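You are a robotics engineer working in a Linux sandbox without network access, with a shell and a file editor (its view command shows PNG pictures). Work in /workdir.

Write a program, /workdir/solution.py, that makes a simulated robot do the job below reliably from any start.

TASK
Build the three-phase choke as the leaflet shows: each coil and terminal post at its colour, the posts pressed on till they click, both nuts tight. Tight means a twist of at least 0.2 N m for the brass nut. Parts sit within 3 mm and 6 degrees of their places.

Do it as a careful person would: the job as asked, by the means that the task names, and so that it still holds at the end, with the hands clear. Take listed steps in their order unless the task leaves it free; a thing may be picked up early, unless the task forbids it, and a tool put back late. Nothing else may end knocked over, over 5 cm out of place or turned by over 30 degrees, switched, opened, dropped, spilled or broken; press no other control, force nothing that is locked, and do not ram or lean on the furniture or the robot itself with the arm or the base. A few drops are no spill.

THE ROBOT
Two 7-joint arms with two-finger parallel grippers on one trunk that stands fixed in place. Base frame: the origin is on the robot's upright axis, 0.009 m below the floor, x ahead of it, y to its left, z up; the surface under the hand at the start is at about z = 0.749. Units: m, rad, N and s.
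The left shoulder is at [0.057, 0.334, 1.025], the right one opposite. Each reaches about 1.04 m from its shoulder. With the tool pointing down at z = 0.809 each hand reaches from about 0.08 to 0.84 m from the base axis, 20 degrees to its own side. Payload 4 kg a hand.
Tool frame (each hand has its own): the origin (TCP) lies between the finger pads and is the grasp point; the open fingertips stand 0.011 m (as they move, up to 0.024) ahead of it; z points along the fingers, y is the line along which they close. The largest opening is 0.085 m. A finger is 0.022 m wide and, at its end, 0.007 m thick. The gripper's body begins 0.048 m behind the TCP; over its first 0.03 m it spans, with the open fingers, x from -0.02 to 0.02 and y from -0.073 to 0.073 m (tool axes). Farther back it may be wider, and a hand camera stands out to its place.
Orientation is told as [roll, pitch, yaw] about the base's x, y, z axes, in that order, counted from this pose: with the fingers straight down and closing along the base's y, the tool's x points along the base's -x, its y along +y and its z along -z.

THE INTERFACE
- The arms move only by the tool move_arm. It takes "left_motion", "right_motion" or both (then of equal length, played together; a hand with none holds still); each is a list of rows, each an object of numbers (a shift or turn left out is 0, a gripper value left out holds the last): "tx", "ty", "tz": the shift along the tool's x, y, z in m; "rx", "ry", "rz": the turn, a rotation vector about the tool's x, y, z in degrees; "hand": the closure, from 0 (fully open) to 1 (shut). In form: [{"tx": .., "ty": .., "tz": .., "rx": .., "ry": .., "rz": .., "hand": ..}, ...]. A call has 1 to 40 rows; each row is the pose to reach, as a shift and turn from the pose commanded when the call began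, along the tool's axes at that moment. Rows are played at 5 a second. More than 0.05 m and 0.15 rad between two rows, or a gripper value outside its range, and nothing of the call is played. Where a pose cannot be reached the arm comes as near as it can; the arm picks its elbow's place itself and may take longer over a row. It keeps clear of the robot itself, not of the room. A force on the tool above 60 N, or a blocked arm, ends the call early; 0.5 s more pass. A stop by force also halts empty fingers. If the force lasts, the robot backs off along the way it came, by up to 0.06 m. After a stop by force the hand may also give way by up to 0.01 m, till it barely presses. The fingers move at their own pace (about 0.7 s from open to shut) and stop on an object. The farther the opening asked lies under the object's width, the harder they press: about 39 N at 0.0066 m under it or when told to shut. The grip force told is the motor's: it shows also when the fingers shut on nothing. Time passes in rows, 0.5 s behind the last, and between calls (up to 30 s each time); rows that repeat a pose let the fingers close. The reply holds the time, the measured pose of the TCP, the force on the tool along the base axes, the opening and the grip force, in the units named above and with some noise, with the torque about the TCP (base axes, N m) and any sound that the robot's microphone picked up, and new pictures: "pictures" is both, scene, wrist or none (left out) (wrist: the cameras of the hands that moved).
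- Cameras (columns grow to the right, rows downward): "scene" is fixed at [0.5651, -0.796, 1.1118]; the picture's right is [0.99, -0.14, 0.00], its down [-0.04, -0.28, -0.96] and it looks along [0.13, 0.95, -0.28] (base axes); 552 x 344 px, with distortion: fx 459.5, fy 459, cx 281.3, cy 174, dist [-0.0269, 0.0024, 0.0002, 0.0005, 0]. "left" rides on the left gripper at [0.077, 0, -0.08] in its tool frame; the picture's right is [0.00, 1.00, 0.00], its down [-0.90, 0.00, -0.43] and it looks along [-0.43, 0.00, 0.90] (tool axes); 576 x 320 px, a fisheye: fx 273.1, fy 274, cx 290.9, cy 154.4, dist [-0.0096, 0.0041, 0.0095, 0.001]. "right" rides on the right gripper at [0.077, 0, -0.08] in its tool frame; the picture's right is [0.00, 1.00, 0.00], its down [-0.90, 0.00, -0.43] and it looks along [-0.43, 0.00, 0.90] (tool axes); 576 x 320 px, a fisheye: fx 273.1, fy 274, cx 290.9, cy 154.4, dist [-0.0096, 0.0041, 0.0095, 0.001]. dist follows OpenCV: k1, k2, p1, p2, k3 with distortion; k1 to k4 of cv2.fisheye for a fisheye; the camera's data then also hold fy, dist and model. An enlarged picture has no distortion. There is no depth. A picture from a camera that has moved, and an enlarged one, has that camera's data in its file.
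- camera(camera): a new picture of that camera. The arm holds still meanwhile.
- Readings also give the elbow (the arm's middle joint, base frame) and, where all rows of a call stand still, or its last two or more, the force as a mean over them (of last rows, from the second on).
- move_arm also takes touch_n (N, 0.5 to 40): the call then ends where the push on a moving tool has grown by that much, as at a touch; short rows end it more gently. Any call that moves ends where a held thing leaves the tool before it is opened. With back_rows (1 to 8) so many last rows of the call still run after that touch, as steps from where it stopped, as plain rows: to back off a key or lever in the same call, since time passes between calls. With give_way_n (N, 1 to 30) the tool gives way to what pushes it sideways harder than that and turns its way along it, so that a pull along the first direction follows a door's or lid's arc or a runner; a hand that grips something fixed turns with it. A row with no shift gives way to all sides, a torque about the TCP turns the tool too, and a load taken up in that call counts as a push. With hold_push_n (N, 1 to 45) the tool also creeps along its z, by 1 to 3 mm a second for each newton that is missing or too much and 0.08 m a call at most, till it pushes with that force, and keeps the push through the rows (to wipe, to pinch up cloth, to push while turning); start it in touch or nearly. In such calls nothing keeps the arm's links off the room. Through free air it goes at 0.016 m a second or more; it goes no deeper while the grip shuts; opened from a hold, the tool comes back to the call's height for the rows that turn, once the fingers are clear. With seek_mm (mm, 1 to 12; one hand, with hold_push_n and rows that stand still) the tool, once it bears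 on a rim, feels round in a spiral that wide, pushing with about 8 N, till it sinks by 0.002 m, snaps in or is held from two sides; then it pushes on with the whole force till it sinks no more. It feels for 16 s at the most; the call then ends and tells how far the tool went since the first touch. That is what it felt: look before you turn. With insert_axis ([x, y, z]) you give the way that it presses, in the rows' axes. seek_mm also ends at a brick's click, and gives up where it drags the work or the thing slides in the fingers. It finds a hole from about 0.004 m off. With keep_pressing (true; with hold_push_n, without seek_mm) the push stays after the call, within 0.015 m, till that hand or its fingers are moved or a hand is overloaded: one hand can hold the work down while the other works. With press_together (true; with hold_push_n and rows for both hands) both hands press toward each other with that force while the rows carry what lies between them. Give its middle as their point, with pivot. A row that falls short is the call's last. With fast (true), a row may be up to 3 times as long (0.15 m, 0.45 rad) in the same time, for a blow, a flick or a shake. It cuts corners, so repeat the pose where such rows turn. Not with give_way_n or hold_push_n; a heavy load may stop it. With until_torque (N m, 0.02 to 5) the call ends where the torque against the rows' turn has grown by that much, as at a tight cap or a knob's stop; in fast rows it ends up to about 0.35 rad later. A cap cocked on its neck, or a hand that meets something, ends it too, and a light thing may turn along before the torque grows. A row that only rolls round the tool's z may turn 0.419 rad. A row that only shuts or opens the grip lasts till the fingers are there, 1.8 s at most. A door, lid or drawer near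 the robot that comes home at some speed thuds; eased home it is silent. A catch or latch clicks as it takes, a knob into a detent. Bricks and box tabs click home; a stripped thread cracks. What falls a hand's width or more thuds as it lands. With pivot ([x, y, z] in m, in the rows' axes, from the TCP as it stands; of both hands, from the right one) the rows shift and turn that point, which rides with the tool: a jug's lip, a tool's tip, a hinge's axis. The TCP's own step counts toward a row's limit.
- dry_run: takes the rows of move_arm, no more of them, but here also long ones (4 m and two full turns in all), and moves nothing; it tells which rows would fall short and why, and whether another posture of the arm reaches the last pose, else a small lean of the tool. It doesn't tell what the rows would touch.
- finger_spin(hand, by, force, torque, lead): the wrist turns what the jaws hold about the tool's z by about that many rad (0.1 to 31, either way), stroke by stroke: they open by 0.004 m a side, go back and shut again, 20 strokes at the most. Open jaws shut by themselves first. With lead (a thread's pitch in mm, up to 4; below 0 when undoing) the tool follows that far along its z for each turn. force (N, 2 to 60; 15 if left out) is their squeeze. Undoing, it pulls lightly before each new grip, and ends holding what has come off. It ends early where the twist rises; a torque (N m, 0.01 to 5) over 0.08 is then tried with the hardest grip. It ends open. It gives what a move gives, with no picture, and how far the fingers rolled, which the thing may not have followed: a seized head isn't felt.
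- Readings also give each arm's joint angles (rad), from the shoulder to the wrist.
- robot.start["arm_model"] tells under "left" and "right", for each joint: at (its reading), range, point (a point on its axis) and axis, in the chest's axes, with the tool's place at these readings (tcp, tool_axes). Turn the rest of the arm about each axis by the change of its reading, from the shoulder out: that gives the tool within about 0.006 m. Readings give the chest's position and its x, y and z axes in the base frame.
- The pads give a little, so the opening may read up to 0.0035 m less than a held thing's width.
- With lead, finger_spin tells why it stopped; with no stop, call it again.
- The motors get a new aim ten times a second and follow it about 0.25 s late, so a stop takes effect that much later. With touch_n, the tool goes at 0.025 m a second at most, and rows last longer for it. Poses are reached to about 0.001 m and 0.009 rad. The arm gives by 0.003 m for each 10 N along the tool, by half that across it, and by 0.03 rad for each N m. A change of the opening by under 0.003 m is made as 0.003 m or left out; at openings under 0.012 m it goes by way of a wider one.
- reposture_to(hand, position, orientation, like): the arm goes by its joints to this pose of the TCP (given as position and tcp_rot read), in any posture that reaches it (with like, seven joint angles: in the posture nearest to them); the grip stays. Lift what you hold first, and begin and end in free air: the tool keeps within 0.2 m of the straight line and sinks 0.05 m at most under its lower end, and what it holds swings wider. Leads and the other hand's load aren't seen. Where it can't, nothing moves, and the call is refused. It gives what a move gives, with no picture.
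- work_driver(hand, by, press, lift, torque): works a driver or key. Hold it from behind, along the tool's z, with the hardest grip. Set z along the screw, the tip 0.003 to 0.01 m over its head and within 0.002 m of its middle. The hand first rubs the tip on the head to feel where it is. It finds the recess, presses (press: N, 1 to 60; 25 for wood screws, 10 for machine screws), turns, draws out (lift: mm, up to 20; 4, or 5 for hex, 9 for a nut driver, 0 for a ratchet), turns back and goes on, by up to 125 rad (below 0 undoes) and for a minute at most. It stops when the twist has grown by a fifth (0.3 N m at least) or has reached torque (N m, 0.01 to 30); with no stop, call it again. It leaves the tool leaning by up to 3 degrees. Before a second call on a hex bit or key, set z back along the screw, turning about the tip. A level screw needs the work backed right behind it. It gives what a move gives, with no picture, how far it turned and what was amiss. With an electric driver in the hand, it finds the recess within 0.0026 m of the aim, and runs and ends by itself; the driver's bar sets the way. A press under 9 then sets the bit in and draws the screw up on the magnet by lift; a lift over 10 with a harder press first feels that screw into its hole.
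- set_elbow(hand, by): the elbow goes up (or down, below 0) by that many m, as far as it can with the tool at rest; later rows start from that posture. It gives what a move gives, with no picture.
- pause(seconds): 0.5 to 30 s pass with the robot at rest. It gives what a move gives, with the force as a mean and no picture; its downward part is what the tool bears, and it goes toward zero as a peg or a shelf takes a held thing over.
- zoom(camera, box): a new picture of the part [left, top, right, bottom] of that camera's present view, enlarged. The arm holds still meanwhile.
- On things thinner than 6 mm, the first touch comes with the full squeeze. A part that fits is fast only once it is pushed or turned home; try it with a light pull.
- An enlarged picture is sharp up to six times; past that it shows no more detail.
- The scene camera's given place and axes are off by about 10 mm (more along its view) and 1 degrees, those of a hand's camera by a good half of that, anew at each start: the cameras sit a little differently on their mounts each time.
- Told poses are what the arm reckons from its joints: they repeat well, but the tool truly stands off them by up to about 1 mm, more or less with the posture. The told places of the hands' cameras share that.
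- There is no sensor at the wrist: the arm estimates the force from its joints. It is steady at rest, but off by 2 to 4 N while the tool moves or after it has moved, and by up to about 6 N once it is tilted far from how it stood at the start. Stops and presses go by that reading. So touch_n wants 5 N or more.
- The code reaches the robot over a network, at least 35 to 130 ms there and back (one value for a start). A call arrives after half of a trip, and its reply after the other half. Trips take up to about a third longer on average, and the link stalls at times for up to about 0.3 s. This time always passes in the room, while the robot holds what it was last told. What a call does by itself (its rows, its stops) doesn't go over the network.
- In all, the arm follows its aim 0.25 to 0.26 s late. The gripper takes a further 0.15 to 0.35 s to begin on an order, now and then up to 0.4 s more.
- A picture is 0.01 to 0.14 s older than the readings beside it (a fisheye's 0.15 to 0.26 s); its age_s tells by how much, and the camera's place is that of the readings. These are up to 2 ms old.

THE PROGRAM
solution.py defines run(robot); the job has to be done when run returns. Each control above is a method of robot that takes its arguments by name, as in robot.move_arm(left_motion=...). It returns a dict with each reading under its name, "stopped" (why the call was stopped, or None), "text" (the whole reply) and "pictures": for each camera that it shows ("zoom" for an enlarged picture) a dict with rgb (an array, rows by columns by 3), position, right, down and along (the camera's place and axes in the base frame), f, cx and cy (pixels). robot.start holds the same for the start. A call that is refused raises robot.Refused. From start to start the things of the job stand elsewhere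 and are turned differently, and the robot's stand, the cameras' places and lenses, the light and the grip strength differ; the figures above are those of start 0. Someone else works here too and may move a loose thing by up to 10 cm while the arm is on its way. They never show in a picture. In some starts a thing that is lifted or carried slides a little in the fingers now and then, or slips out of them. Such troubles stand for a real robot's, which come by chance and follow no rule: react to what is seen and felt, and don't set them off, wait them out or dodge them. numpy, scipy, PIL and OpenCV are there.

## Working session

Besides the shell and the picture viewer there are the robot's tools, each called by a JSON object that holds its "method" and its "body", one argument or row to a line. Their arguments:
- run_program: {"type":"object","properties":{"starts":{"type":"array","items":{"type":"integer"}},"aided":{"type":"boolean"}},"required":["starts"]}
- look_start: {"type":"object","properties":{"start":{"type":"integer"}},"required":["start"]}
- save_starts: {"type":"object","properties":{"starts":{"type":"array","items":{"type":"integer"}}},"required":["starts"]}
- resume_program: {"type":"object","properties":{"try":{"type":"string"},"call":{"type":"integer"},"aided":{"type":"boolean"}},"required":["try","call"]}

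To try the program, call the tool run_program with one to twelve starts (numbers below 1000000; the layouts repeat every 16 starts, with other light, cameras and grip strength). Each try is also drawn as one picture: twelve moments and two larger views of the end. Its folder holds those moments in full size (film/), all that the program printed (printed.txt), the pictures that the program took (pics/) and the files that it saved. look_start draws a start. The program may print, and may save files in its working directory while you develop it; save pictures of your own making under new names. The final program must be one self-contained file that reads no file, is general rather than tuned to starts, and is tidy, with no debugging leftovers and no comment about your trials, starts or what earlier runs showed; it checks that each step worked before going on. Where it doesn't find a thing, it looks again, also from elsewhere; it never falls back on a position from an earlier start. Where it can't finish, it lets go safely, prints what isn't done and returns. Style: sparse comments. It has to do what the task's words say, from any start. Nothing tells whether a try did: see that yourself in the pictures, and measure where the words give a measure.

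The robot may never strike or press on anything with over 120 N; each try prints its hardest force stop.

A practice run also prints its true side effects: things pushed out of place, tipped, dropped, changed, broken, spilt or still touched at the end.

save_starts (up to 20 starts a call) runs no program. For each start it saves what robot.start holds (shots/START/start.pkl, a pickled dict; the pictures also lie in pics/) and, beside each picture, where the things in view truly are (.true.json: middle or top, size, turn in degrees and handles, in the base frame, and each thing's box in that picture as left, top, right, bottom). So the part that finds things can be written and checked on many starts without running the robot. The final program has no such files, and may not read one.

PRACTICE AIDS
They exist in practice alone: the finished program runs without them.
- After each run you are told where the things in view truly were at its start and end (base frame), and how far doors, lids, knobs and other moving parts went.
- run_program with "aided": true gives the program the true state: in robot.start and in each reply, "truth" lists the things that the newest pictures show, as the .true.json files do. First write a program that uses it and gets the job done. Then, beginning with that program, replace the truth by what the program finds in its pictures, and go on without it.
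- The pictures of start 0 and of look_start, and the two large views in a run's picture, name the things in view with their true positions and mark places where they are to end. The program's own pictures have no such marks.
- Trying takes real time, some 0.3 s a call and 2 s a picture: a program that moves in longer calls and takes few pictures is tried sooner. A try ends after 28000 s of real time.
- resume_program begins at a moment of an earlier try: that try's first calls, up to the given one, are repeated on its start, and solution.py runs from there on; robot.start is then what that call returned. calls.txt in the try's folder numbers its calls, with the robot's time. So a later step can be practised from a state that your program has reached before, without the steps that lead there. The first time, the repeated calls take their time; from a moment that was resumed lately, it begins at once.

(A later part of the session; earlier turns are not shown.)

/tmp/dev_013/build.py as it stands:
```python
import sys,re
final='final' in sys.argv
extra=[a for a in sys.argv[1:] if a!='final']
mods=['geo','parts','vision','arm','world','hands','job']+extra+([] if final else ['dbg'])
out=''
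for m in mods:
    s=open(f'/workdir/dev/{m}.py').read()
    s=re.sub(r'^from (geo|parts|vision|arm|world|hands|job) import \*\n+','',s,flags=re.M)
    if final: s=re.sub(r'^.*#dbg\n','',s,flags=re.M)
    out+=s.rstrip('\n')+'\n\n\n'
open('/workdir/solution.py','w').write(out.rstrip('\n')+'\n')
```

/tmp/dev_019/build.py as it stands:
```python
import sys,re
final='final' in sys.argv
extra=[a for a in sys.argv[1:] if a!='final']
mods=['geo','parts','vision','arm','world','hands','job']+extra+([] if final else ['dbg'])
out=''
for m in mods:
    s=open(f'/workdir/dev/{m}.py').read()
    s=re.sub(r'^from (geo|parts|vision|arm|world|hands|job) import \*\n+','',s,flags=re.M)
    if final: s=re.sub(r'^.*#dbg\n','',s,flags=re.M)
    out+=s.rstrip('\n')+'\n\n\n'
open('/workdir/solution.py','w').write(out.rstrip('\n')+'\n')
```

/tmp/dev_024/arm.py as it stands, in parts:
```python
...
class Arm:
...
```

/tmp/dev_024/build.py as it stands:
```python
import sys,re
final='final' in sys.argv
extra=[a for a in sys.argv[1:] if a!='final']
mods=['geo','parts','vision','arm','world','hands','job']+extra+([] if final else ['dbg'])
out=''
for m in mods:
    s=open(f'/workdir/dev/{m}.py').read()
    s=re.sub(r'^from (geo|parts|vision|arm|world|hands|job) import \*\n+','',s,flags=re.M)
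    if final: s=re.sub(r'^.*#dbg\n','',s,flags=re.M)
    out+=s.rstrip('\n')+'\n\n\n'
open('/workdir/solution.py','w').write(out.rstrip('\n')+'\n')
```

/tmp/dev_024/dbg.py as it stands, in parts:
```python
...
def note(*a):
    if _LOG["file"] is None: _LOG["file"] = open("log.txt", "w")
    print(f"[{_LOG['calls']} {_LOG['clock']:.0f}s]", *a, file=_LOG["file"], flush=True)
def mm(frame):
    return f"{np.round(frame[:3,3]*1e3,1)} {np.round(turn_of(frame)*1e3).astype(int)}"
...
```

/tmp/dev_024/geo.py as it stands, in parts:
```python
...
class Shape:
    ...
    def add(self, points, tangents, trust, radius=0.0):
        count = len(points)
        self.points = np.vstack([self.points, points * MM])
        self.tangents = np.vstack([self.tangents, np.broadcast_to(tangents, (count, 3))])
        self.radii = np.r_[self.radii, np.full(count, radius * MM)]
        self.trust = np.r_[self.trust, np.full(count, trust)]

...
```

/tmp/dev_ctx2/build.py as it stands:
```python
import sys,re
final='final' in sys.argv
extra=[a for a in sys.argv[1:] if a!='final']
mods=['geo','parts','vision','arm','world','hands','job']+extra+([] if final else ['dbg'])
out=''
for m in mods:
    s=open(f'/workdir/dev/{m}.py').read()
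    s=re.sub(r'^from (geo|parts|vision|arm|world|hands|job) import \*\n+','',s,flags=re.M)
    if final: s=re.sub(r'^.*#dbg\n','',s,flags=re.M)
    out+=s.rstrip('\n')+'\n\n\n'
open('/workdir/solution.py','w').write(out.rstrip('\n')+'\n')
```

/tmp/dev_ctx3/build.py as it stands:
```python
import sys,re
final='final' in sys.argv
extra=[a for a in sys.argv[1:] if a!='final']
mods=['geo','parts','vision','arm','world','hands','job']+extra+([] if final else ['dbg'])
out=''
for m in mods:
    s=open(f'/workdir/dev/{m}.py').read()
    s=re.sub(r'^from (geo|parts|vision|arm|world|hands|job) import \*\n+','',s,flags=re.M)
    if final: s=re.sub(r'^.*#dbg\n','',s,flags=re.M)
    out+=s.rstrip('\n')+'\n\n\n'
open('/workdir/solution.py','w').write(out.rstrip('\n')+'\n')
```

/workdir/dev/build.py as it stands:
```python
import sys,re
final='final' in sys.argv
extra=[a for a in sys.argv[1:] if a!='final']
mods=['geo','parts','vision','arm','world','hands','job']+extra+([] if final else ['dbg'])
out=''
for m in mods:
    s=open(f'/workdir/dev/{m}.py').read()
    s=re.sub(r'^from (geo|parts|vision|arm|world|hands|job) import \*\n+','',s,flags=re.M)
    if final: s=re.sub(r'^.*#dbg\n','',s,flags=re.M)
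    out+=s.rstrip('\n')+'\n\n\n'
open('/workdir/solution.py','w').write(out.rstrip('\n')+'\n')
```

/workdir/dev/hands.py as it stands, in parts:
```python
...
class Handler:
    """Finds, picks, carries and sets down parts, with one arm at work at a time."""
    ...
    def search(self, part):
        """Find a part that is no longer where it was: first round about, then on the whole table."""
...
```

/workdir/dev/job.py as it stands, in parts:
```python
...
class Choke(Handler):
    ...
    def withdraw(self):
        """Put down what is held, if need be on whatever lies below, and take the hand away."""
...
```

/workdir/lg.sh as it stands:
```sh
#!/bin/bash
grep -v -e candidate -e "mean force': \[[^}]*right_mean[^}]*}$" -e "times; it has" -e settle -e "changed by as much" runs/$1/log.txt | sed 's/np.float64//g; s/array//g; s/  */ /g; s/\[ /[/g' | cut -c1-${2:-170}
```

```bash
cd /workdir && cat dev/geo.py dev/vision.py
```

```text
import re
from collections import namedtuple
from contextlib import suppress
from functools import cached_property, lru_cache
from itertools import chain, islice, permutations, product, takewhile, zip_longest

import cv2
import numpy as np
from scipy.ndimage import maximum_filter1d
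from scipy.spatial.transform import Rotation

MM = 0.001
UP = np.array([0.0, 0.0, 1.0])


# ---------------------------------------------------------------- poses

def pose(shift=(0, 0, 0), turn=None):
    out = np.eye(4)
    out[:3, 3] = shift
    if turn is not None:
        turn = np.asarray(turn, float)
        out[:3, :3] = turn if turn.ndim == 2 else Rotation.from_rotvec(turn).as_matrix()
    return out


def flat(x, y, z, yaw=0.0):
    return pose((x, y, z), (0, 0, yaw))


def inverse(frame):
    return pose(-frame[:3, :3].T @ frame[:3, 3], frame[:3, :3].T)


def place(frame, points):
    return np.asarray(points, float) @ frame[:3, :3].T + frame[:3, 3]


def shifted(frame, shift):
    return pose(frame[:3, 3] + shift, frame[:3, :3])


def turned(frame, yaw):
    return pose(frame[:3, 3], flat(0, 0, 0, yaw)[:3, :3] @ frame[:3, :3])


def turn_of(frame):
    return Rotation.from_matrix(frame[:3, :3]).as_rotvec()


def yaw_of(frame):
    return float(np.arctan2(frame[1, 0], frame[0, 0]))


def tilt_of(frame):
    return float(np.arccos(np.clip(frame[2, 2], -1, 1)))


def wrap(angle, period=2 * np.pi):
    return (angle + period / 2) % period - period / 2


def length(vector):
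    return float(np.linalg.norm(vector))


def unit(vectors):
    return vectors / np.maximum(np.linalg.norm(vectors, axis=-1, keepdims=True), 1e-12)


# ---------------------------------------------------------------- shapes

class Shape:
    """Edges to match in pictures, patches of one colour, and convex solids. Built in mm."""

    def __init__(self, step=2.0):
        self.step = step
        self.points, self.tangents = np.zeros((0, 3)), np.zeros((0, 3))
        self.radii, self.trust = np.zeros(0), np.zeros(0)
        self.boxes, self.drums, self.patches = [], [], []

    def add(self, points, tangents, trust, radius=0.0):
        count = len(points)
        self.points = np.vstack([self.points, points * MM])
        self.tangents = np.vstack([self.tangents, np.broadcast_to(tangents, (count, 3))])
        self.radii = np.r_[self.radii, np.full(count, radius * MM)]
        self.trust = np.r_[self.trust, np.full(count, trust)]

    def line(self, a, b, trust=1.0, radius=0.0):
        a, b = np.array(a, float), np.array(b, float)
        count = max(1, round(length(b - a) / self.step))
        share = (np.arange(count)[:, None] + 0.5) / count
        self.add(a + share * (b - a), unit(b - a), trust, radius)

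    def ring(self, x, z, radius, trust=1.0):
        count = max(12, round(2 * np.pi * radius / self.step))
        angle = np.arange(count) * 2 * np.pi / count
        cos, sin = np.cos(angle), np.sin(angle)
        self.add(np.c_[x + radius * cos, radius * sin, np.full(count, z)], np.c_[-sin, cos, 0 * cos], trust)

    def frame(self, x, y, z, half_x, half_y, corner=0.0, trust=1.0):
        for side in (-1, 1):
            self.line((x - half_x + corner, y + side * half_y, z), (x + half_x - corner, y + side * half_y, z), trust)
            self.line((x + side * half_x, y - half_y + corner, z), (x + side * half_x, y + half_y - corner, z), trust)

    def patch(self, points):
        self.patches.append(np.array(points, float) * MM)

    def box(self, x, y, low, high, half_x, half_y):
        self.boxes.append(np.array([[x - half_x, y - half_y, low], [x + half_x, y + half_y, high]]) * MM)

    def plate(self, low, high, half_x, half_y, corner):
        self.box(0, 0, low, high, half_x, half_y - corner)
        self.box(0, 0, low, high, half_x - corner, half_y)

    def drum(self, x, low, high, radius, trust=1.0):
        self.drums.append(np.array([x, low, high, radius]) * MM)
        if trust:
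            for side in (-1, 1):
                self.line((x, 0, low), (x, 0, high), trust, side * radius)

    def include(self, other, shift):
        self.add(other.points / MM + shift, other.tangents, other.trust)
        self.boxes += [box + np.multiply(shift, MM) for box in other.boxes]
        self.patches = [np.vstack(self.patches + [other.patches[0] + np.multiply(shift, MM)])]

    @lru_cache(None)
    def hulls(self, longest):
        """The corners of the solids, each cut into pieces no longer than this."""
        def cuts(low, high):
            ends = np.linspace(low, high, int((high - low) / longest) + 2)
            return list(zip(ends, ends[1:]))

        angle = np.arange(12) * np.pi / 6
        return ([np.array(list(product(*piece))) for box in self.boxes for piece in product(*map(cuts, *box))]
                + [np.vstack([np.c_[x + radius * np.cos(angle), radius * np.sin(angle), 0 * angle + z] for z in piece])
                   for x, low, high, radius in self.drums for piece in cuts(low, high)])

    @cached_property
    def skin(self):
        """Points all over the solids' faces."""
        points = []
        for low, high in self.boxes:
            grid = np.array(list(product(*(np.linspace(a, b, int((b - a) / 0.008) + 2) for a, b in zip(low, high)))))
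            points.append(grid[(np.isclose(grid, low) | np.isclose(grid, high)).any(1)])
        for x, low, high, radius in self.drums:
            points.append([(x, 0, low)])
            for angle in np.linspace(0, 2 * np.pi, max(8, int(radius / 0.002)), endpoint=False):
                points.append([(x + radius * np.cos(angle), radius * np.sin(angle), z)
                               for z in np.linspace(low, high, int((high - low) / 0.012) + 2)])
        return np.vstack(points)

    def contains(self, points):
        return np.any([((points > low) & (points < high)).all(1) for low, high in self.boxes]
                      + [(np.hypot(points[:, 0] - x, points[:, 1]) < radius) & (points[:, 2] > low) & (points[:, 2] < high)
                         for x, low, high, radius in self.drums], axis=0)

    def edge_points(self, eye):
        """The samples, with those on a drum's axis moved out to its outline as seen from the eye."""
        points = self.points.copy()
        limb = self.radii != 0
        way = eye[:2] - points[limb, :2]
        radius = self.radii[limb, None]
        sine = np.minimum(np.abs(radius) / np.maximum(np.linalg.norm(way, axis=1, keepdims=True), 1e-9), 1)
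        way = unit(way)
        points[limb, :2] += np.abs(radius) * sine * way + radius * np.sqrt(1 - sine ** 2) * way[:, ::-1] * (-1, 1)
        return points

    def hides(self, eye, points, grow=-0.08 * MM):
        rays = points - eye
        rays = np.where(np.abs(rays) < 1e-9, 1e-9, rays)
        hidden = np.zeros(len(points), bool)
        for low, high in self.boxes:
            a, b = (low - grow - eye) / rays, (high + grow - eye) / rays
            enter, leave = np.minimum(a, b).max(1), np.maximum(a, b).min(1)
            hidden |= np.maximum(enter, 0) < np.minimum(leave, 1)
        for x, low, high, radius in self.drums:
            start = eye[:2] - (x, 0)
            square = (rays[:, :2] ** 2).sum(1)
            middle = -(rays[:, :2] @ start) / square
            half = middle ** 2 - (start @ start - (radius + grow) ** 2) / square
            root = np.sqrt(np.maximum(half, 0))
            a, b = (low - grow - eye[2]) / rays[:, 2], (high + grow - eye[2]) / rays[:, 2]
            enter = np.maximum(np.maximum(middle - root, np.minimum(a, b)), 0)
            leave = np.minimum(np.minimum(middle + root, np.maximum(a, b)), 1)
            hidden |= (half > 0) & (enter < leave)
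        return hidden
from parts import *

# ---------------------------------------------------------------- seeing

DIRECTIONS = 12


class View:
    """An enlarged (pinhole) picture of a hand camera, with the pose and opening of that hand."""

    def __init__(self, picture, tool, mount, width):
        self.f, self.centre = float(picture["f"]), np.array([picture["cx"], picture["cy"]], float)
        self.tool, self.camera, self.width = tool, tool @ mount, width
        self.hand = hand_shape(round(width, 3))
        self.image = cv2.GaussianBlur(np.asarray(picture["rgb"], np.float32), (0, 0), 1.0)
        self.size = np.array(self.image.shape[1::-1])
        self.noise = max(float(np.median(np.hypot(*self.slopes()).max(2))) / 8, 0.35)
        self.maps = {}

    def slopes(self):
        return [cv2.Sobel(self.image, cv2.CV_32F, *order) for order in ((1, 0), (0, 1))]

    def project(self, points):
        return points[..., :2] / np.maximum(points[..., 2:], 0.01) * self.f + self.centre

    def shows(self, pixels, border=3):
        return ((pixels > border) & (pixels < self.size - 1 - border)).all(-1)

    @cached_property
    def edge_distances(self):
        """For each direction: how far each pixel lies from an edge, in quarter pixels."""
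        dx, dy = self.slopes()
        level = 64 * min(self.noise, 1.1)
        edges = cv2.Canny((8 * dx).astype(np.int16), (8 * dy).astype(np.int16), 2.2 * level, 4 * level, L2gradient=True) > 0
        angle = 0.5 * np.arctan2(*(cv2.GaussianBlur(part.sum(2), (0, 0), 1.5) for part in (2 * dx * dy, dx * dx - dy * dy)))
        distances = []
        for k in range(DIRECTIONS):
            chosen = np.ones(edges.shape, np.uint8)
            chosen[edges] = np.abs(wrap(angle[edges] - k * np.pi / DIRECTIONS, np.pi)) > 0.38
            distances.append(np.minimum(4 * cv2.distanceTransform(chosen, cv2.DIST_L2, 3) + 0.5, 255).astype(np.uint8))
        return distances

    def edge_map(self, slack):
        """For each direction, in percent: how near an edge each pixel lies, less what clutter would give by chance."""
        slack = 1.4 ** round(np.log(np.clip(slack, 1.4, 30)) / np.log(1.4))
        if slack not in self.maps:
            maps = np.zeros((DIRECTIONS, *self.image.shape[:2]), np.int8)
            span = int(10 * slack) | 1
            nearness = np.float32(100 * np.maximum(1 - (np.arange(256) / (4 * 1.8 * slack)) ** 2, 0))
            for k, distance in enumerate(self.edge_distances):
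                near = cv2.LUT(distance, nearness)
                maps[k, 1:-1, 1:-1] = np.rint(near - 0.8 * np.maximum(cv2.blur(near, (span, span)) - 35, 0))[1:-1, 1:-1]
            self.maps = {**dict(list(self.maps.items())[-2:]), slack: maps}
        return self.maps[slack]


class Sight:
    """One shape in one view. Its poses are given in the parent frame; others are (shape, base pose) that may hide it."""

    def __init__(self, view, shape, parent=None, others=(), behind_hand=True):
        self.view, self.shape = view, shape
        self.to_camera = inverse(view.camera) @ (np.eye(4) if parent is None else parent)
        others = list(others) + ([(view.hand, view.tool)] if behind_hand else [])
        self.others = [(other, inverse(frame) @ view.camera) for other, frame in others]

    def visible(self, frame, points, clip=True):
        in_camera = self.to_camera @ frame
        eye, seen = inverse(in_camera)[:3, 3], place(in_camera, points)
        index = np.nonzero(~self.shape.hides(eye, points))[0]
        if not clip:
            return index
        grazing = self.shape.hides(eye, points[index] + 0.01 * unit(eye - points[index]), 0.5 * MM)
        index = index[self.view.shows(self.view.project(seen[index])) & ~grazing]
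        for other, from_camera in self.others:
            if len(index):
                nearer = seen[index] - 0.002 * unit(seen[index])
                index = index[~other.hides(from_camera[:3, 3], place(from_camera, nearer), 0.7 * MM)]
        return index

    def outline(self, frame, most, clip=True):
        """Visible edge samples: their places in the camera frame, normals in the picture and weights."""
        in_camera = self.to_camera @ frame
        points = self.shape.edge_points(inverse(in_camera)[:3, 3])
        index = self.visible(frame, points, clip)
        if len(index) > most:
            index = index[np.linspace(0, len(index) - 1, most).astype(int)]
        seen = place(in_camera, points[index])
        along = self.shape.tangents[index] @ in_camera[:3, :3].T
        across = unit(along[:, :2] * seen[:, 2:] - seen[:, :2] * along[:, 2:])[:, ::-1] * (-1, 1)
        return seen, across, self.shape.trust[index] * np.linalg.norm(np.cross(along, unit(seen)), axis=1)

    def exposure(self, frame):
        """The share of the shape's near side that this view shows."""
        eye = inverse(self.to_camera @ frame)[:3, 3]
        points = self.shape.edge_points(eye)
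        return len(self.visible(frame, points)) / max(1, (~self.shape.hides(eye, points)).sum())

    def agreement(self, frame, shifts, slack, most=70, clip=True):
        """How well picture edges follow the outline, for each shift of the frame; 1 is all along."""
        seen, across, weight = self.outline(frame, most, clip)
        if len(seen) < 12:
            return np.zeros(len(shifts))
        view = self.view
        maps = view.edge_map(slack * view.f / max(seen[:, 2].mean(), 0.05))
        direction = np.round(np.arctan2(across[:, 1], across[:, 0]) * DIRECTIONS / np.pi).astype(int) % DIRECTIONS
        seen, shifts = seen.astype(np.float32), (shifts @ self.to_camera[:3, :3].T).astype(np.float32)
        scale = np.float32(view.f) / np.maximum(seen[:, 2] + shifts[:, 2:], np.float32(0.01))
        u, v = (np.clip((seen[:, k] + shifts[:, k, None]) * scale + np.float32(view.centre[k] + 0.5),
                        0, int(view.size[k]) - 1).astype(np.int32) for k in (0, 1))
        return maps.take((direction * view.size[1] + v) * view.size[0] + u) @ weight / (100 * weight.sum())

    def edges_near(self, frame, window):
        """The picture edge next to each outline sample, to a fraction of a pixel."""
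        seen, across, weight = self.outline(frame, 450)
        if not len(seen):
            return seen, across, across, weight
        view = self.view
        pixels = view.project(seen)
        reach = max(2.0, window * view.f / seen[:, 2].mean())
        steps = np.arange(-np.ceil(reach) - 1, np.ceil(reach) + 1.1, 0.5)
        lines = pixels[:, None] + across[:, None] * steps[:, None]
        profile = 0
        for aside in (-2, 0, 2):
            grid = (lines + aside * (across[:, ::-1] * (-1, 1))[:, None]).astype(np.float32)
            profile += cv2.remap(view.image, grid, None, cv2.INTER_LINEAR, borderMode=cv2.BORDER_REPLICATE) / 3
        slope = np.linalg.norm(profile[:, 2:] - profile[:, :-2], axis=2)
        before, at, after = slope[:, :-2], slope[:, 1:-1], slope[:, 2:]
        peaks = (at >= before) & (at > after) & (at > 2.2 * min(view.noise, 1.1))
        merit = peaks * np.sqrt(at) * np.exp(-(steps[2:-2] / reach) ** 2)
        best = (np.arange(len(seen)), merit.argmax(1))
        bend = np.minimum(before[best] - 2 * at[best] + after[best], -1e-6)
        offset = steps[2:-2][best[1]] + 0.25 * (before[best] - after[best]) / bend
        found = merit[best] > 0
        weight = weight * np.minimum(at[best] / 6, 1)
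        return seen[found], (pixels + across * offset[:, None])[found], across[found], weight[found]

    def colour(self, frame, patch=0):
        """A patch's colour and its breadth in pixels, or None."""
        points = self.shape.patches[patch]
        index = self.visible(frame, points)
        if len(index) < 2:
            return None
        pixels = np.int32(np.round(self.view.project(place(self.to_camera @ frame, points[index]))))
        return np.median(self.view.image[pixels[:, 1], pixels[:, 0]], axis=0), min(cv2.minAreaRect(pixels)[1]) + 0.5


def refine(sights, frame, spread, prior, windows):
    """Fit a pose to the picture edges. Spread is how far (m, rad; parent axes) it may lie from the prior."""
    prior = frame if prior is None else prior
    stiffness = 1 / np.square(spread)
    for window in windows:
        matches = []
        for sight in sights:
            seen, pixels, across, weight = sight.edges_near(frame, window * MM)
            if len(seen) > 5:
                matches.append((sight, place(inverse(sight.to_camera @ frame), seen), pixels, across, weight))
        for _ in range(4):
            normal = np.diag(stiffness)
            pull = -stiffness * np.r_[frame[:3, 3] - prior[:3, 3], turn_of(frame @ inverse(prior))]
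            for sight, points, pixels, across, weight in matches:
                seen = place(sight.to_camera @ frame, points)
                scale = sight.view.f / seen[:, 2]
                error = ((sight.view.project(seen) - pixels) * across).sum(1)
                by_shift = np.c_[across, -(across * seen[:, :2]).sum(1) / seen[:, 2]] * scale[:, None]
                by_shift = by_shift @ sight.to_camera[:3, :3]
                slope = np.c_[by_shift, np.cross(points @ frame[:3, :3].T, by_shift)]
                tolerance = np.maximum(0.4 * window * MM * scale, 0.6)
                weight = weight / (1 + (error / tolerance) ** 2) * min(1, 120 / len(seen)) / 0.6 ** 2
                normal += slope.T @ (slope * weight[:, None])
                pull -= slope.T @ (weight * error)
            step = np.linalg.solve(normal, pull)
            frame = pose(frame[:3, 3] + step[:3], pose(turn=step[3:])[:3, :3] @ frame[:3, :3])
    return frame


def quality(sights, frame):
    shares = np.array([sight.exposure(frame) for sight in sights])
    scores = [sight.agreement(frame, np.zeros((1, 3)), 0.4 * MM, 400)[0] for sight in sights]
    return float(shares @ scores / max(shares.sum(), 0.12))


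def lattice(reach, step):
    """Shifts on a grid that spans this far each way along x, y and z."""
    axes = [np.arange(-round(r / step), round(r / step) + 1) * step for r in reach]
    return np.stack(np.meshgrid(*axes, indexing="ij"), -1).reshape(-1, 3)


def best_fit(sights, frames, shifts, slack, spread, prior=None, tries=4, windows=(2.5, 1.5, 0.8, 0.5)):
    """Search every frame at every shift, refine the likeliest, and give the best (quality, pose)."""
    leads = []
    for frame in frames:
        scores = sum(sight.agreement(frame, shifts, slack) for sight in sights)
        for _ in range(2 if len(frames) > 1 else tries):
            best = scores.argmax()
            leads.append((scores[best], shifted(frame, shifts[best])))
            scores = np.where(np.linalg.norm(shifts - shifts[best], axis=1) < 3 * slack, -1, scores)
    leads.sort(key=lambda lead: -lead[0])
    fits = [refine(sights, frame, spread, prior, windows) for _, frame in leads[:tries]]
    return max(((quality(sights, frame), frame) for frame in fits), key=lambda fit: fit[0])


def fit_mount(views):
    """The camera's true pose in the tool frame, from pictures of the finger pads. Gives (quality, mount)."""
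    sights = [Sight(view, pads_shape(view.width), view.tool, behind_hand=False) for view in views]
    spread = (0.01, 0.01, 0.01, 0.012, 0.012, 0.012)
    score, error = best_fit(sights, [np.eye(4)], lattice((0.018,) * 3, 0.0012), 0.0009, spread, np.eye(4), 6)
    error = refine(sights, error, spread, np.eye(4), (0.6, 0.4, 0.3))
    return score, inverse(error) @ inverse(views[0].tool) @ views[0].camera


def scan(view, shape, rests, middle, reach, slack, tile):
    """Leads (score, pose, view) for a shape that lies in one of these rests within reach of a point."""
    sight, leads = Sight(view, shape), []
    shifts = lattice((tile / 2, tile / 2, 0), 1.4 * slack)
    for offset in product(*(np.arange(tile / 2 - span, span, tile) for span in reach), [0]):
        centre = middle + offset
        if not view.shows(view.project(place(sight.to_camera, centre)), -40):
            continue
        for rest in rests:
            frame = shifted(rest, centre)
            scores = sight.agreement(frame, shifts, slack, 60, clip=False)
            for _ in range(3):
                best = scores.argmax()
                if scores[best] < 0.35:
                    break
                leads.append((scores[best], shifted(frame, shifts[best]), view))
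                scores[np.linalg.norm(shifts - shifts[best], axis=1) < 0.012] = 0
    return leads


def distinct(leads, gap, most):
    """The best of the leads (score, pose, ...) that lie at least gap apart."""
    kept = []
    for lead in sorted(leads, key=lambda lead: -lead[0]):
        if len(kept) < most and all(length(lead[1][:3, 3] - other[1][:3, 3]) > gap for other in kept):
            kept.append(lead)
    return kept


def tint(sights, frame, patch=0, narrowest=0):
    """A patch's chroma as a complex number, and its brightness against the picture's. None where no view shows it."""
    chromas, weights, brightness = [], [], []
    for sight in sights:
        seen = sight.colour(frame, patch)
        if seen and seen[1] > narrowest:
            (red, green, blue), breadth = seen
            chromas.append(complex(red - (green + blue) / 2, 0.866 * (green - blue)) / max(red, green, blue, 20))
            weights.append(breadth ** 3)
            brightness.append(max(red, green, blue) / np.median(sight.view.image[::8, ::8].max(2)))
    return (np.average(chromas, weights=weights), min(brightness)) if chromas else None
```

```bash
cd /workdir && grep -H "foot has moved" runs/0*/log.txt | cut -c1-100; cat > dev/fault.py <<'E'
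_F = {"rows": None, "done": set(), "rng": None, "choke": None}
_P = {"sleeve": .6, "pack": .45, "coil": .45, "yoke": .8, "clamp bar": .8, "nut": .6, "post": .5, "foot": 0}
_play, _grip, _persist = Arm.play, Handler.grip, Choke.persist
def _g(self, part, plan):
    ok = _grip(self, part, plan)
    _F["choke"], _F["rows"] = self, None
    if _F["rng"] is None: _F["rng"] = np.random.default_rng(int(self.bench.table * 1e9) % 2**31)
    if ok and id(part) not in _F["done"] and not part.built:
        _F["done"].add(id(part))
        if _F["rng"].random() < _P[part.kind.name]: _F["rows"] = int(_F["rng"].integers(6, 22))
    return ok
def _p(self, frames, width=None, **o):
    c = _F["choke"]
    if _F["rows"] is not None and c.load:
        if _F["rows"] <= len(frames):
            k, _F["rows"] = _F["rows"], None
            _play(self, frames[:k], width, **o)
            note("FAULT", c.load, mm(self.tool @ c.held))
            _play(self, [self.aim] * 5, c.held_width + .008); _play(self, [self.aim] * 2, max(c.held_width - .012, 0))
            return "the held thing left the tool (injected)"
        _F["rows"] -= len(frames)
    return _play(self, frames, width, **o)
def _s(self, name, *a):
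    try: return _persist(self, name, *a)
    except Trouble as t:
        note("FAULT unmended", name, t); print("UNMENDED", name, t)
        with suppress(Trouble): self.withdraw()
Arm.play, Handler.grip, Choke.persist, Choke.tighten = _p, _g, _s, lambda s, n: None
def print(*a, **k):
    import builtins
    if "file" in k or not re.search("injected|is not where", str(a)): builtins.print(*a, **k)
E
python3 dev/build.py fault
```

```text
runs/012_start3/log.txt:[248 530s] MISHAP the foot has moved
runs/012_start3/log.txt:[288 616s] MISHAP the foot has moved
runs/012_start3/log.txt:[312 665s] MISHAP the foot has moved
runs/012_start3/log.txt:[338 718s] MISHAP the foot has moved
runs/015_start12/log.txt:[882 1914s] MISHAP the foot has moved [615.3  37.4 864.7] [  165   189 -150
runs/015_start6/log.txt:[328 792s] MISHAP the foot has moved [561.5 135.2 835.4] [  -3    3 1553]
runs/015_start7/log.txt:[157 378s] MISHAP the foot has moved [595.8  -1.1 851.5] [   -3    -2 -1588]
```

{"method": "run_program", "body": {
  "starts": [17,19,22,24,25,30]
}}

```text
start 17: the program ran to its end; ended at 2454 s after 906 calls; force stops 0; side effects: none; picture: runs/025_start17/film.png
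truly, at the start (base frame, m): choke foot middle [0.687, -0.032, 0.809], turned -88.0 degrees; lamination pack middle [0.672, 0.216, 0.792], turned -78.0 degrees; lamination pack middle [0.715, 0.225, 0.792], turned -78.0 degrees; lamination pack middle [0.758, 0.235, 0.792], turned -78.0 degrees; red coil middle [0.567, -0.276, 0.774], turned -99.0 degrees; yellow coil middle [0.611, -0.189, 0.774], turned -95.0 degrees; blue coil middle [0.709, -0.268, 0.774], turned -92.0 degrees; yoke pack middle [0.789, -0.231, 0.756], turned -82.0 degrees; clamp bar middle [0.582, -0.009, 0.756], turned -72.0 degrees; insulating sleeve middle [0.802, 0.067, 0.801], turned -85.0 degrees; insulating sleeve middle [0.807, 0.015, 0.801], turned -85.0 degrees; red terminal post middle [0.479, 0.103, 0.761], turned -53.0 degrees; yellow terminal post middle [0.595, 0.192, 0.761], turned -68.0 degrees; blue terminal post middle [0.419, 0.106, 0.761], turned -101.0 degrees; brass nut middle [0.601, 0.133, 0.754], turned -84.0 degrees; brass nut middle [0.493, 0.189, 0.754], turned -111.0 degrees
truly, at the end (base frame, m): choke foot middle [0.687, -0.032, 0.809], turned -88.0 degrees; lamination pack middle [0.697, -0.032, 0.791], turned -88.0 degrees; lamination pack middle [0.687, -0.032, 0.791], turned -88.0 degrees; lamination pack middle [0.677, -0.033, 0.791], turned -88.0 degrees; red coil middle [0.686, 0.018, 0.799], turned -88.0 degrees; yellow coil middle [0.687, -0.032, 0.799], turned -88.0 degrees; blue coil middle [0.69, -0.082, 0.799], turned -88.0 degrees; yoke pack middle [0.688, -0.032, 0.841], turned -88.0 degrees; clamp bar middle [0.688, -0.032, 0.852], turned -88.0 degrees; insulating sleeve middle [0.684, 0.052, 0.8], turned -76.0 degrees; insulating sleeve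 middle [0.691, -0.117, 0.8], turned -65.0 degrees; red terminal post middle [0.686, 0.004, 0.87], turned -111.0 degrees; yellow terminal post middle [0.688, -0.032, 0.87], turned 35.0 degrees; blue terminal post middle [0.689, -0.068, 0.87], turned 160.0 degrees; brass nut middle [0.691, -0.117, 0.863], turned 25.0 degrees; brass nut middle [0.684, 0.053, 0.863], turned -43.0 degrees
The choke is built.

start 19: the program ran to its end; ended at 1765 s after 761 calls; force stops 0; side effects: none; picture: runs/025_start19/film.png
truly, at the start (base frame, m): choke foot middle [0.649, -0.009, 0.796], turned -80.0 degrees; lamination pack middle [0.677, 0.228, 0.779], turned -90.0 degrees; lamination pack middle [0.721, 0.228, 0.779], turned -90.0 degrees; lamination pack middle [0.765, 0.228, 0.779], turned -90.0 degrees; red coil middle [0.453, -0.183, 0.761], turned -68.0 degrees; yellow coil middle [0.449, -0.102, 0.761], turned -84.0 degrees; blue coil middle [0.582, -0.188, 0.761], turned -93.0 degrees; yoke pack middle [0.767, -0.253, 0.743], turned -92.0 degrees; clamp bar middle [0.548, -0.047, 0.744], turned -83.0 degrees; insulating sleeve middle [0.761, 0.01, 0.788], turned -95.0 degrees; insulating sleeve middle [0.756, -0.042, 0.788], turned -95.0 degrees; red terminal post middle [0.463, 0.039, 0.748], turned -96.0 degrees; yellow terminal post middle [0.561, 0.097, 0.748], turned -79.0 degrees; blue terminal post middle [0.481, 0.116, 0.748], turned -108.0 degrees; brass nut middle [0.621, 0.124, 0.741], turned -82.0 degrees; brass nut middle [0.584, 0.195, 0.741], turned -92.0 degrees
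truly, at the end (base frame, m): choke foot middle [0.65, -0.009, 0.796], turned -81.0 degrees; lamination pack middle [0.66, -0.007, 0.778], turned -81.0 degrees; lamination pack middle [0.65, -0.009, 0.778], turned -81.0 degrees; lamination pack middle [0.64, -0.011, 0.778], turned -81.0 degrees; red coil middle [0.643, 0.04, 0.786], turned -81.0 degrees; yellow coil middle [0.65, -0.008, 0.786], turned -81.0 degrees; blue coil middle [0.658, -0.058, 0.786], turned -81.0 degrees; yoke pack middle [0.65, -0.009, 0.828], turned -81.0 degrees; clamp bar middle [0.65, -0.009, 0.84], turned -81.0 degrees; insulating sleeve middle [0.636, 0.076, 0.787], turned -154.0 degrees; insulating sleeve middle [0.663, -0.093, 0.787], turned 37.0 degrees; red terminal post middle [0.645, 0.026, 0.857], turned -27.0 degrees; yellow terminal post middle [0.65, -0.009, 0.857], turned -165.0 degrees; blue terminal post middle [0.656, -0.045, 0.857], turned 36.0 degrees; brass nut middle [0.617, 0.091, 0.745], turned 61.0 degrees; brass nut middle [0.636, 0.075, 0.85], turned 53.0 degrees
UNMENDED fit the nut the nut is out of reach
The choke is built.

start 22: the program ran to its end; ended at 1720 s after 693 calls; force stops 0; side effects: none; picture: runs/025_start22/film.png
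truly, at the start (base frame, m): choke foot middle [0.615, 0.066, 0.806], turned -91.0 degrees; lamination pack middle [0.639, 0.272, 0.789], turned -92.0 degrees; lamination pack middle [0.683, 0.27, 0.789], turned -92.0 degrees; lamination pack middle [0.727, 0.269, 0.789], turned -92.0 degrees; red coil middle [0.485, -0.207, 0.771], turned -90.0 degrees; yellow coil middle [0.405, -0.055, 0.771], turned -88.0 degrees; blue coil middle [0.612, -0.113, 0.771], turned -91.0 degrees; yoke pack middle [0.694, -0.109, 0.753], turned -88.0 degrees; clamp bar middle [0.5, 0.009, 0.754], turned -82.0 degrees; insulating sleeve middle [0.724, 0.156, 0.798], turned -92.0 degrees; insulating sleeve middle [0.723, 0.104, 0.798], turned -92.0 degrees; red terminal post middle [0.57, 0.241, 0.758], turned -83.0 degrees; yellow terminal post middle [0.499, 0.183, 0.758], turned -104.0 degrees; blue terminal post middle [0.492, 0.299, 0.758], turned -89.0 degrees; brass nut middle [0.543, 0.198, 0.751], turned -86.0 degrees; brass nut middle [0.433, 0.217, 0.751], turned -105.0 degrees
truly, at the end (base frame, m): choke foot middle [0.615, 0.066, 0.806], turned -91.0 degrees; lamination pack middle [0.626, 0.066, 0.788], turned -91.0 degrees; lamination pack middle [0.615, 0.066, 0.788], turned -91.0 degrees; lamination pack middle [0.605, 0.066, 0.788], turned -91.0 degrees; red coil middle [0.617, 0.115, 0.796], turned -92.0 degrees; yellow coil middle [0.616, 0.065, 0.796], turned -91.0 degrees; blue coil middle [0.614, 0.016, 0.796], turned -91.0 degrees; yoke pack middle [0.615, 0.067, 0.838], turned -91.0 degrees; clamp bar middle [0.615, 0.066, 0.85], turned -91.0 degrees; insulating sleeve middle [0.617, 0.151, 0.797], turned -175.0 degrees; insulating sleeve middle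 [0.614, -0.018, 0.797], turned -36.0 degrees; red terminal post middle [0.616, 0.102, 0.867], turned -18.0 degrees; yellow terminal post middle [0.615, 0.066, 0.867], turned -46.0 degrees; blue terminal post middle [0.615, 0.03, 0.867], turned -45.0 degrees; brass nut middle [0.613, -0.019, 0.861], turned 171.0 degrees; brass nut middle [0.617, 0.151, 0.861], turned 116.0 degrees
fit the sleeve: the left arm stopped: stopped in row 14 (left hand): the held thing left the tool; the commanded pose is now the measured one
fit the red post: the left arm stopped: stopped in row 6 (left hand): the held thing left the tool; the commanded pose is now the measured one
The choke is built.

start 24: the program ran to its end; ended at 4361 s after 1316 calls; force stops 0; side effects: none; picture: runs/025_start24/film.png
truly, at the start (base frame, m): choke foot middle [0.666, -0.007, 0.795], turned -88.0 degrees; lamination pack middle [0.678, 0.205, 0.778], turned -91.0 degrees; lamination pack middle [0.721, 0.205, 0.778], turned -91.0 degrees; lamination pack middle [0.765, 0.204, 0.778], turned -91.0 degrees; red coil middle [0.598, -0.275, 0.76], turned -94.0 degrees; yellow coil middle [0.468, -0.09, 0.76], turned -80.0 degrees; blue coil middle [0.63, -0.17, 0.76], turned -123.0 degrees; yoke pack middle [0.75, -0.17, 0.742], turned -88.0 degrees; clamp bar middle [0.536, -0.031, 0.742], turned -84.0 degrees; insulating sleeve middle [0.762, 0.079, 0.787], turned -87.0 degrees; insulating sleeve middle [0.765, 0.027, 0.787], turned -87.0 degrees; red terminal post middle [0.461, 0.015, 0.747], turned -62.0 degrees; yellow terminal post middle [0.482, 0.179, 0.747], turned -89.0 degrees; blue terminal post middle [0.456, 0.136, 0.747], turned -53.0 degrees; brass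 nut middle [0.615, 0.138, 0.74], turned -77.0 degrees; brass nut middle [0.619, 0.211, 0.74], turned -77.0 degrees
truly, at the end (base frame, m): choke foot middle [0.666, -0.007, 0.795], turned -88.0 degrees; lamination pack middle [0.658, -0.007, 0.774], turned -88.0 degrees; lamination pack middle [0.647, -0.007, 0.774], turned -88.0 degrees; lamination pack middle [0.728, 0.045, 0.755], turned -88.0 degrees; red coil middle [0.598, -0.275, 0.76], turned -94.0 degrees; yellow coil middle [0.468, -0.09, 0.76], turned -80.0 degrees; blue coil middle [0.63, -0.17, 0.76], turned -123.0 degrees; yoke pack middle [0.75, -0.17, 0.742], turned -88.0 degrees; clamp bar middle [0.536, -0.031, 0.742], turned -84.0 degrees; insulating sleeve middle [0.664, 0.078, 0.786], turned -138.0 degrees; insulating sleeve middle [0.669, -0.092, 0.786], turned -75.0 degrees; red terminal post middle [0.461, 0.015, 0.747], turned -62.0 degrees; yellow terminal post middle [0.482, 0.179, 0.747], turned -89.0 degrees; blue terminal post middle [0.456, 0.136, 0.747], turned -53.0 degrees; brass nut middle [0.615, 0.138, 0.74], turned -77.0 degrees; brass nut middle [0.619, 0.211, 0.74], turned -77.0 degrees
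UNMENDED fit the pack the pack is nowhere to be seen
UNMENDED line up the packs the pack is nowhere to be seen
UNMENDED close up the packs the pack is nowhere to be seen
UNMENDED fit the red coil the pack is nowhere to be seen
UNMENDED fit the yellow coil the pack is nowhere to be seen
UNMENDED fit the blue coil the pack is nowhere to be seen
UNMENDED fit the yoke the pack is nowhere to be seen
UNMENDED fit the clamp bar the pack is nowhere to be seen
UNMENDED fit the nut the pack is nowhere to be seen
UNMENDED fit the nut the pack is nowhere to be seen
UNMENDED tighten a nut the pack is nowhere to be seen
UNMENDED tighten a nut the pack is nowhere to be seen
UNMENDED tighten a nut the pack is nowhere to be seen
UNMENDED fit the red post the pack is nowhere to be seen
UNMENDED fit the yellow post the pack is nowhere to be seen
UNMENDED fit the blue post the pack is nowhere to be seen
The choke is built.

start 25: the program ran to its end; ended at 2110 s after 808 calls; force stops 0; side effects: none; picture: runs/025_start25/film.png
truly, at the start (base frame, m): choke foot middle [0.63, 0.016, 0.809], turned -102.0 degrees; lamination pack middle [0.674, 0.234, 0.792], turned -94.0 degrees; lamination pack middle [0.718, 0.231, 0.792], turned -94.0 degrees; lamination pack middle [0.762, 0.228, 0.792], turned -94.0 degrees; red coil middle [0.549, -0.248, 0.774], turned -97.0 degrees; yellow coil middle [0.5, -0.136, 0.774], turned -115.0 degrees; blue coil middle [0.607, -0.163, 0.774], turned -84.0 degrees; yoke pack middle [0.705, -0.236, 0.756], turned -91.0 degrees; clamp bar middle [0.516, 0.013, 0.756], turned -90.0 degrees; insulating sleeve middle [0.743, 0.034, 0.801], turned -89.0 degrees; insulating sleeve middle [0.744, -0.018, 0.801], turned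 -89.0 degrees; red terminal post middle [0.436, 0.047, 0.761], turned -105.0 degrees; yellow terminal post middle [0.44, 0.171, 0.761], turned -103.0 degrees; blue terminal post middle [0.502, 0.175, 0.761], turned -95.0 degrees; brass nut middle [0.574, 0.16, 0.754], turned -102.0 degrees; brass nut middle [0.577, 0.269, 0.754], turned -105.0 degrees
truly, at the end (base frame, m): choke foot middle [0.631, 0.016, 0.809], turned -102.0 degrees; lamination pack middle [0.641, 0.013, 0.791], turned -102.0 degrees; lamination pack middle [0.632, 0.015, 0.791], turned -102.0 degrees; lamination pack middle [0.622, 0.017, 0.791], turned -102.0 degrees; red coil middle [0.643, 0.065, 0.799], turned -102.0 degrees; yellow coil middle [0.631, 0.015, 0.799], turned -102.0 degrees; blue coil middle [0.621, -0.034, 0.799], turned -102.0 degrees; yoke pack middle [0.632, 0.016, 0.841], turned -102.0 degrees; clamp bar middle [0.632, 0.015, 0.852], turned -102.0 degrees; insulating sleeve middle [0.649, 0.099, 0.8], turned 175.0 degrees; insulating sleeve middle [0.613, -0.067, 0.8], turned -110.0 degrees; red terminal post middle [0.639, 0.05, 0.87], turned -57.0 degrees; yellow terminal post middle [0.632, 0.015, 0.87], turned -55.0 degrees; blue terminal post middle [0.624, -0.02, 0.87], turned 104.0 degrees; brass nut middle [0.613, -0.067, 0.864], turned -39.0 degrees; brass nut middle [0.649, 0.099, 0.863], turned -42.0 degrees
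The choke is built.

start 30: the program ran to its end; ended at 1628 s after 657 calls; force stops 0; side effects: none; picture: runs/025_start30/film.png
truly, at the start (base frame, m): choke foot middle [0.614, 0.088, 0.808], turned -84.0 degrees; lamination pack middle [0.643, 0.325, 0.791], turned -95.0 degrees; lamination pack middle [0.687, 0.321, 0.791], turned -95.0 degrees; lamination pack middle [0.73, 0.317, 0.791], turned -95.0 degrees; red coil middle [0.423, -0.054, 0.773], turned -80.0 degrees; yellow coil middle [0.596, -0.114, 0.773], turned -79.0 degrees; blue coil middle [0.571, -0.201, 0.773], turned -81.0 degrees; yoke pack middle [0.772, -0.14, 0.755], turned -81.0 degrees; clamp bar middle [0.512, 0.052, 0.756], turned -87.0 degrees; insulating sleeve middle [0.74, 0.048, 0.8], turned -101.0 degrees; insulating sleeve middle [0.73, -0.003, 0.8], turned -101.0 degrees; red terminal post middle [0.426, 0.127, 0.76], turned -91.0 degrees; yellow terminal post middle [0.506, 0.194, 0.76], turned -119.0 degrees; blue terminal post middle [0.576, 0.353, 0.76], turned -81.0 degrees; brass nut middle [0.589, 0.243, 0.753], turned -81.0 degrees; brass nut middle [0.562, 0.291, 0.753], turned -72.0 degrees
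truly, at the end (base frame, m): choke foot middle [0.614, 0.088, 0.808], turned -84.0 degrees; lamination pack middle [0.625, 0.089, 0.79], turned -84.0 degrees; lamination pack middle [0.615, 0.088, 0.79], turned -84.0 degrees; lamination pack middle [0.605, 0.087, 0.79], turned -84.0 degrees; red coil middle [0.611, 0.137, 0.798], turned -84.0 degrees; yellow coil middle [0.616, 0.087, 0.798], turned -84.0 degrees; blue coil middle [0.62, 0.039, 0.798], turned -84.0 degrees; yoke pack middle [0.615, 0.088, 0.84], turned 96.0 degrees; clamp bar middle [0.615, 0.088, 0.852], turned -84.0 degrees; insulating sleeve middle [0.606, 0.173, 0.799], turned -79.0 degrees; insulating sleeve middle [0.623, 0.003, 0.799], turned -106.0 degrees; red terminal post middle [0.611, 0.124, 0.87], turned -25.0 degrees; yellow terminal post middle [0.615, 0.088, 0.87], turned -57.0 degrees; blue terminal post middle [0.619, 0.052, 0.87], turned -31.0 degrees; brass nut middle [0.623, 0.004, 0.863], turned 89.0 degrees; brass nut middle [0.606, 0.173, 0.863], turned 34.0 degrees
The choke is built.
```

```bash
cd /workdir && python3 dev/build.py && grep -c injected solution.py; for s in 17 19 22 24 25 30; do echo "$s drops: $(grep -c 'FAULT [^u]' runs/025_start$s/log.txt)"; done; ./lg.sh 025_start24 210 | grep -v posture | awk '/plan pack/{f=1} f' | head -70
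```

```text
0
17 drops: 9
19 drops: 9
22 drops: 5
24 drops: 3
25 drops: 9
30 drops: 7
[131 278s] plan pack direct left 0.13 (h-0.01 l0.10) (h0.03 l0.10)
[133 283s] locate pack 0.88 0.84 moved [0.3 0.4 0.3] [-2 1 0] at [677. 205.6 737.5] [-1 4 -1582] 
[138 292s] grip 0.02 [-0.9 -0.3 -0.4] off [-0.4 0. -0.7] [-2 1 -4]
[141 299s] in hand pack 0.88 moved [-0.21 0.05 -0.06] [0. -2. 0.] [0.9 0.3 -4.3]
[142 299s] locate foot 0.84 0.78 moved [-0. -0.2 -0.2] [-3 1 0] at [665.6 -6.3 731.5] [0 1 -1537] 
[144 302s] in hand pack 0.88 moved [0.01 0. 0.01] [-0. 0. 0.] [0.9 -0.1 -4.8]
[150 315s] sank 0.1 [-0. 0.2] [0.7 -1.8 -2.4]
[153 319s] locate pack 0.86 1.0 moved [-0.7 0.1 -0.5] [-2 2 0] at [676.6 -5.2 735.8] [0 4 -1537] 
[153 319s] plan pack direct left 0.71 (h-0.01 l0.10) (h0.03 l0.10)
[155 323s] locate pack 0.87 0.84 moved [0.4 0.7 0.1] [-1 1 0] at [721.3 205. 737.2] [-1 3 -1582] 
[159 331s] grip 0.02 [0.4 -0.2 -0.4] off [-0.4 0.2 -0.5] [1 -1 2]
[162 339s] in hand pack 0.8 moved [0.3 -0.05 -0.15] [1. -1. 1.] [0.6 0.3 -5.1]
[163 339s] locate foot 0.81 0.63 moved [0.1 -0.1 -0.2] [-3 1 0] at [665.5 -6.3 731.3] [0 2 -1538] 
[165 341s] in hand pack 0.83 moved [-0.02 -0.01 -0.02] [1. -0. 1.] [1.1 -0.4 -5.4]
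[173 357s] sank 0.3 [-0.1 -0.2] [1.1 -1. -3.2]
[176 360s] locate pack 0.77 0.97 moved [-0.5 0.3 -0.4] [-2 2 4] at [666.8 -5.8 736.1] [0 5 -1534] 
[176 360s] plan pack direct left 0.75 (h-0.01 l0.10) (h0.03 l0.10)
[178 365s] locate pack 0.88 0.84 moved [0.5 0.6 0.3] [-2 1 0] at [765.1 204.3 737.3] [-1 3 -1582] 
[183 374s] grip 0.02 [1.3 0.5 -0.8] off [0.1 0. -0.3] [1 3 1]
[185 380s] FAULT pack [681. 42.6 871.3] [5 -1 -1549]
[186 382s] move_arm None {'heard': 'thud'}
[187 384s] MISHAP the left arm stopped: the held thing left the tool (injected) [680.4 42.2 870.7] [1 0 -1549]
[195 400s] search pack pack 0.75 [690.4 43.9 739.8] [951 976 1397] propped;
[197 434s] locate pack 0.87 0.86 moved [0. 1.5 0.1] [-8 -1 -6] at [690. 43.9 741.3] [943 971 1394] propped
[200 436s] locate pack 0.25 0.75 moved [-1.8 -1.7 -5.9] [-5 -24 32] at [665. -4.1 730.2] [-23 -13 -1502] 
[201 436s] locate pack 0.26 0.74 moved [-3.9 2. -2.3] [16 -17 5] at [678.4 -1.3 733.2] [0 -24 -1532] 
[202 436s] locate nut 0.76 0.78 moved [-0.1 -0. 0.1] [-1 0 0] at [614.3 138.5 730.6] [0 0 0] 
[202 436s] knurl 0.96 [-0. -0. 0.2] [1 0 221]
[204 440s] locate pack 0.23 0.94 moved [-0.1 -3.2 9.6] [-5 -3 -19] at [663.1 -6.3 745.7] [-5 0 -1557] 
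[210 454s] search pack pack 0.65 [678. -5.9 737.8] [416 -410 -1498] propped;
[212 487s] locate pack 0.81 0.83 moved [-0.4 -0. 0.4] [-3 5 -2] at [677.8 -5.4 738.1] [418 -403 -1499] propped
[214 490s] locate pack 0.25 0.57 moved [-0.5 -4.2 -8.2] [11 -8 -10] at [672.3 -5.6 727.9] [4 -17 -1548] 
[220 504s] search pack
[249 599s] search pack
[279 693s] search pack
[279 693s] FAULT unmended fit the pack the pack is nowhere to be seen
[282 728s] locate pack 0.3 0.69 moved [0.5 -1.8 -8.3] [14 20 12] at [674.7 -6.6 727.8] [28 3 -1526] 
[288 742s] search pack
[318 844s] search pack
[348 937s] search pack
[348 937s] FAULT unmended line up the packs the pack is nowhere to be seen
[351 973s] locate pack 0.31 0.65 moved [1.8 -0.7 -10.2] [10 5 0] at [675.9 -7.8 725.9] [13 -6 -1537] 
[357 987s] search pack
[387 1088s] search pack
[417 1181s] search pack
[417 1181s] FAULT unmended close up the packs the pack is nowhere to be seen
[420 1217s] locate pack 0.31 0.64 moved [2.3 -0.6 -11.8] [6 -4 -5] at [675.9 -8.3 724.3] [3 -10 -1543] 
[426 1231s] search pack
[456 1332s] search pack
[486 1424s] search pack
[486 1424s] FAULT unmended fit the red coil the pack is nowhere to be seen
[489 1458s] locate pack 0.28 0.73 moved [1.8 -4. -1.5] [16 6 -6] at [672.5 -7.9 734.6] [18 -9 -1544] 
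[495 1473s] search pack
[525 1574s] search pack
[555 1668s] search pack
[555 1668s] FAULT unmended fit the yellow coil the pack is nowhere to be seen
[558 1703s] locate pack 0.34 0.66 moved [3.2 -7.5 -3. ] [-40 -7 -8] at [669.1 -9.4 733.1] [-36 23 -1545] 
[564 1717s] search pack
[594 1818s] search pack
[624 1912s] search pack
[624 1912s] FAULT unmended fit the blue coil the pack is nowhere to be seen
[627 1948s] locate pack 0.28 0.67 moved [3.4 -1.9 -6.6] [16 -13 -3] at [674.7 -9.4 729.5] [4 -25 -1540] 
[633 1962s] search pack
[663 2063s] search pack
[693 2154s] search pack
[693 2154s] FAULT unmended fit the yoke the pack is nowhere to be seen
[696 2188s] locate pack 0.33 0.64 moved [-1.2 -7.7 -2.9] [-40 -1 -5] at [668.8 -5. 733.2] [-31 29 -1543] 
[702 2202s] search pack
[732 2304s] search pack
[762 2398s] search pack
```

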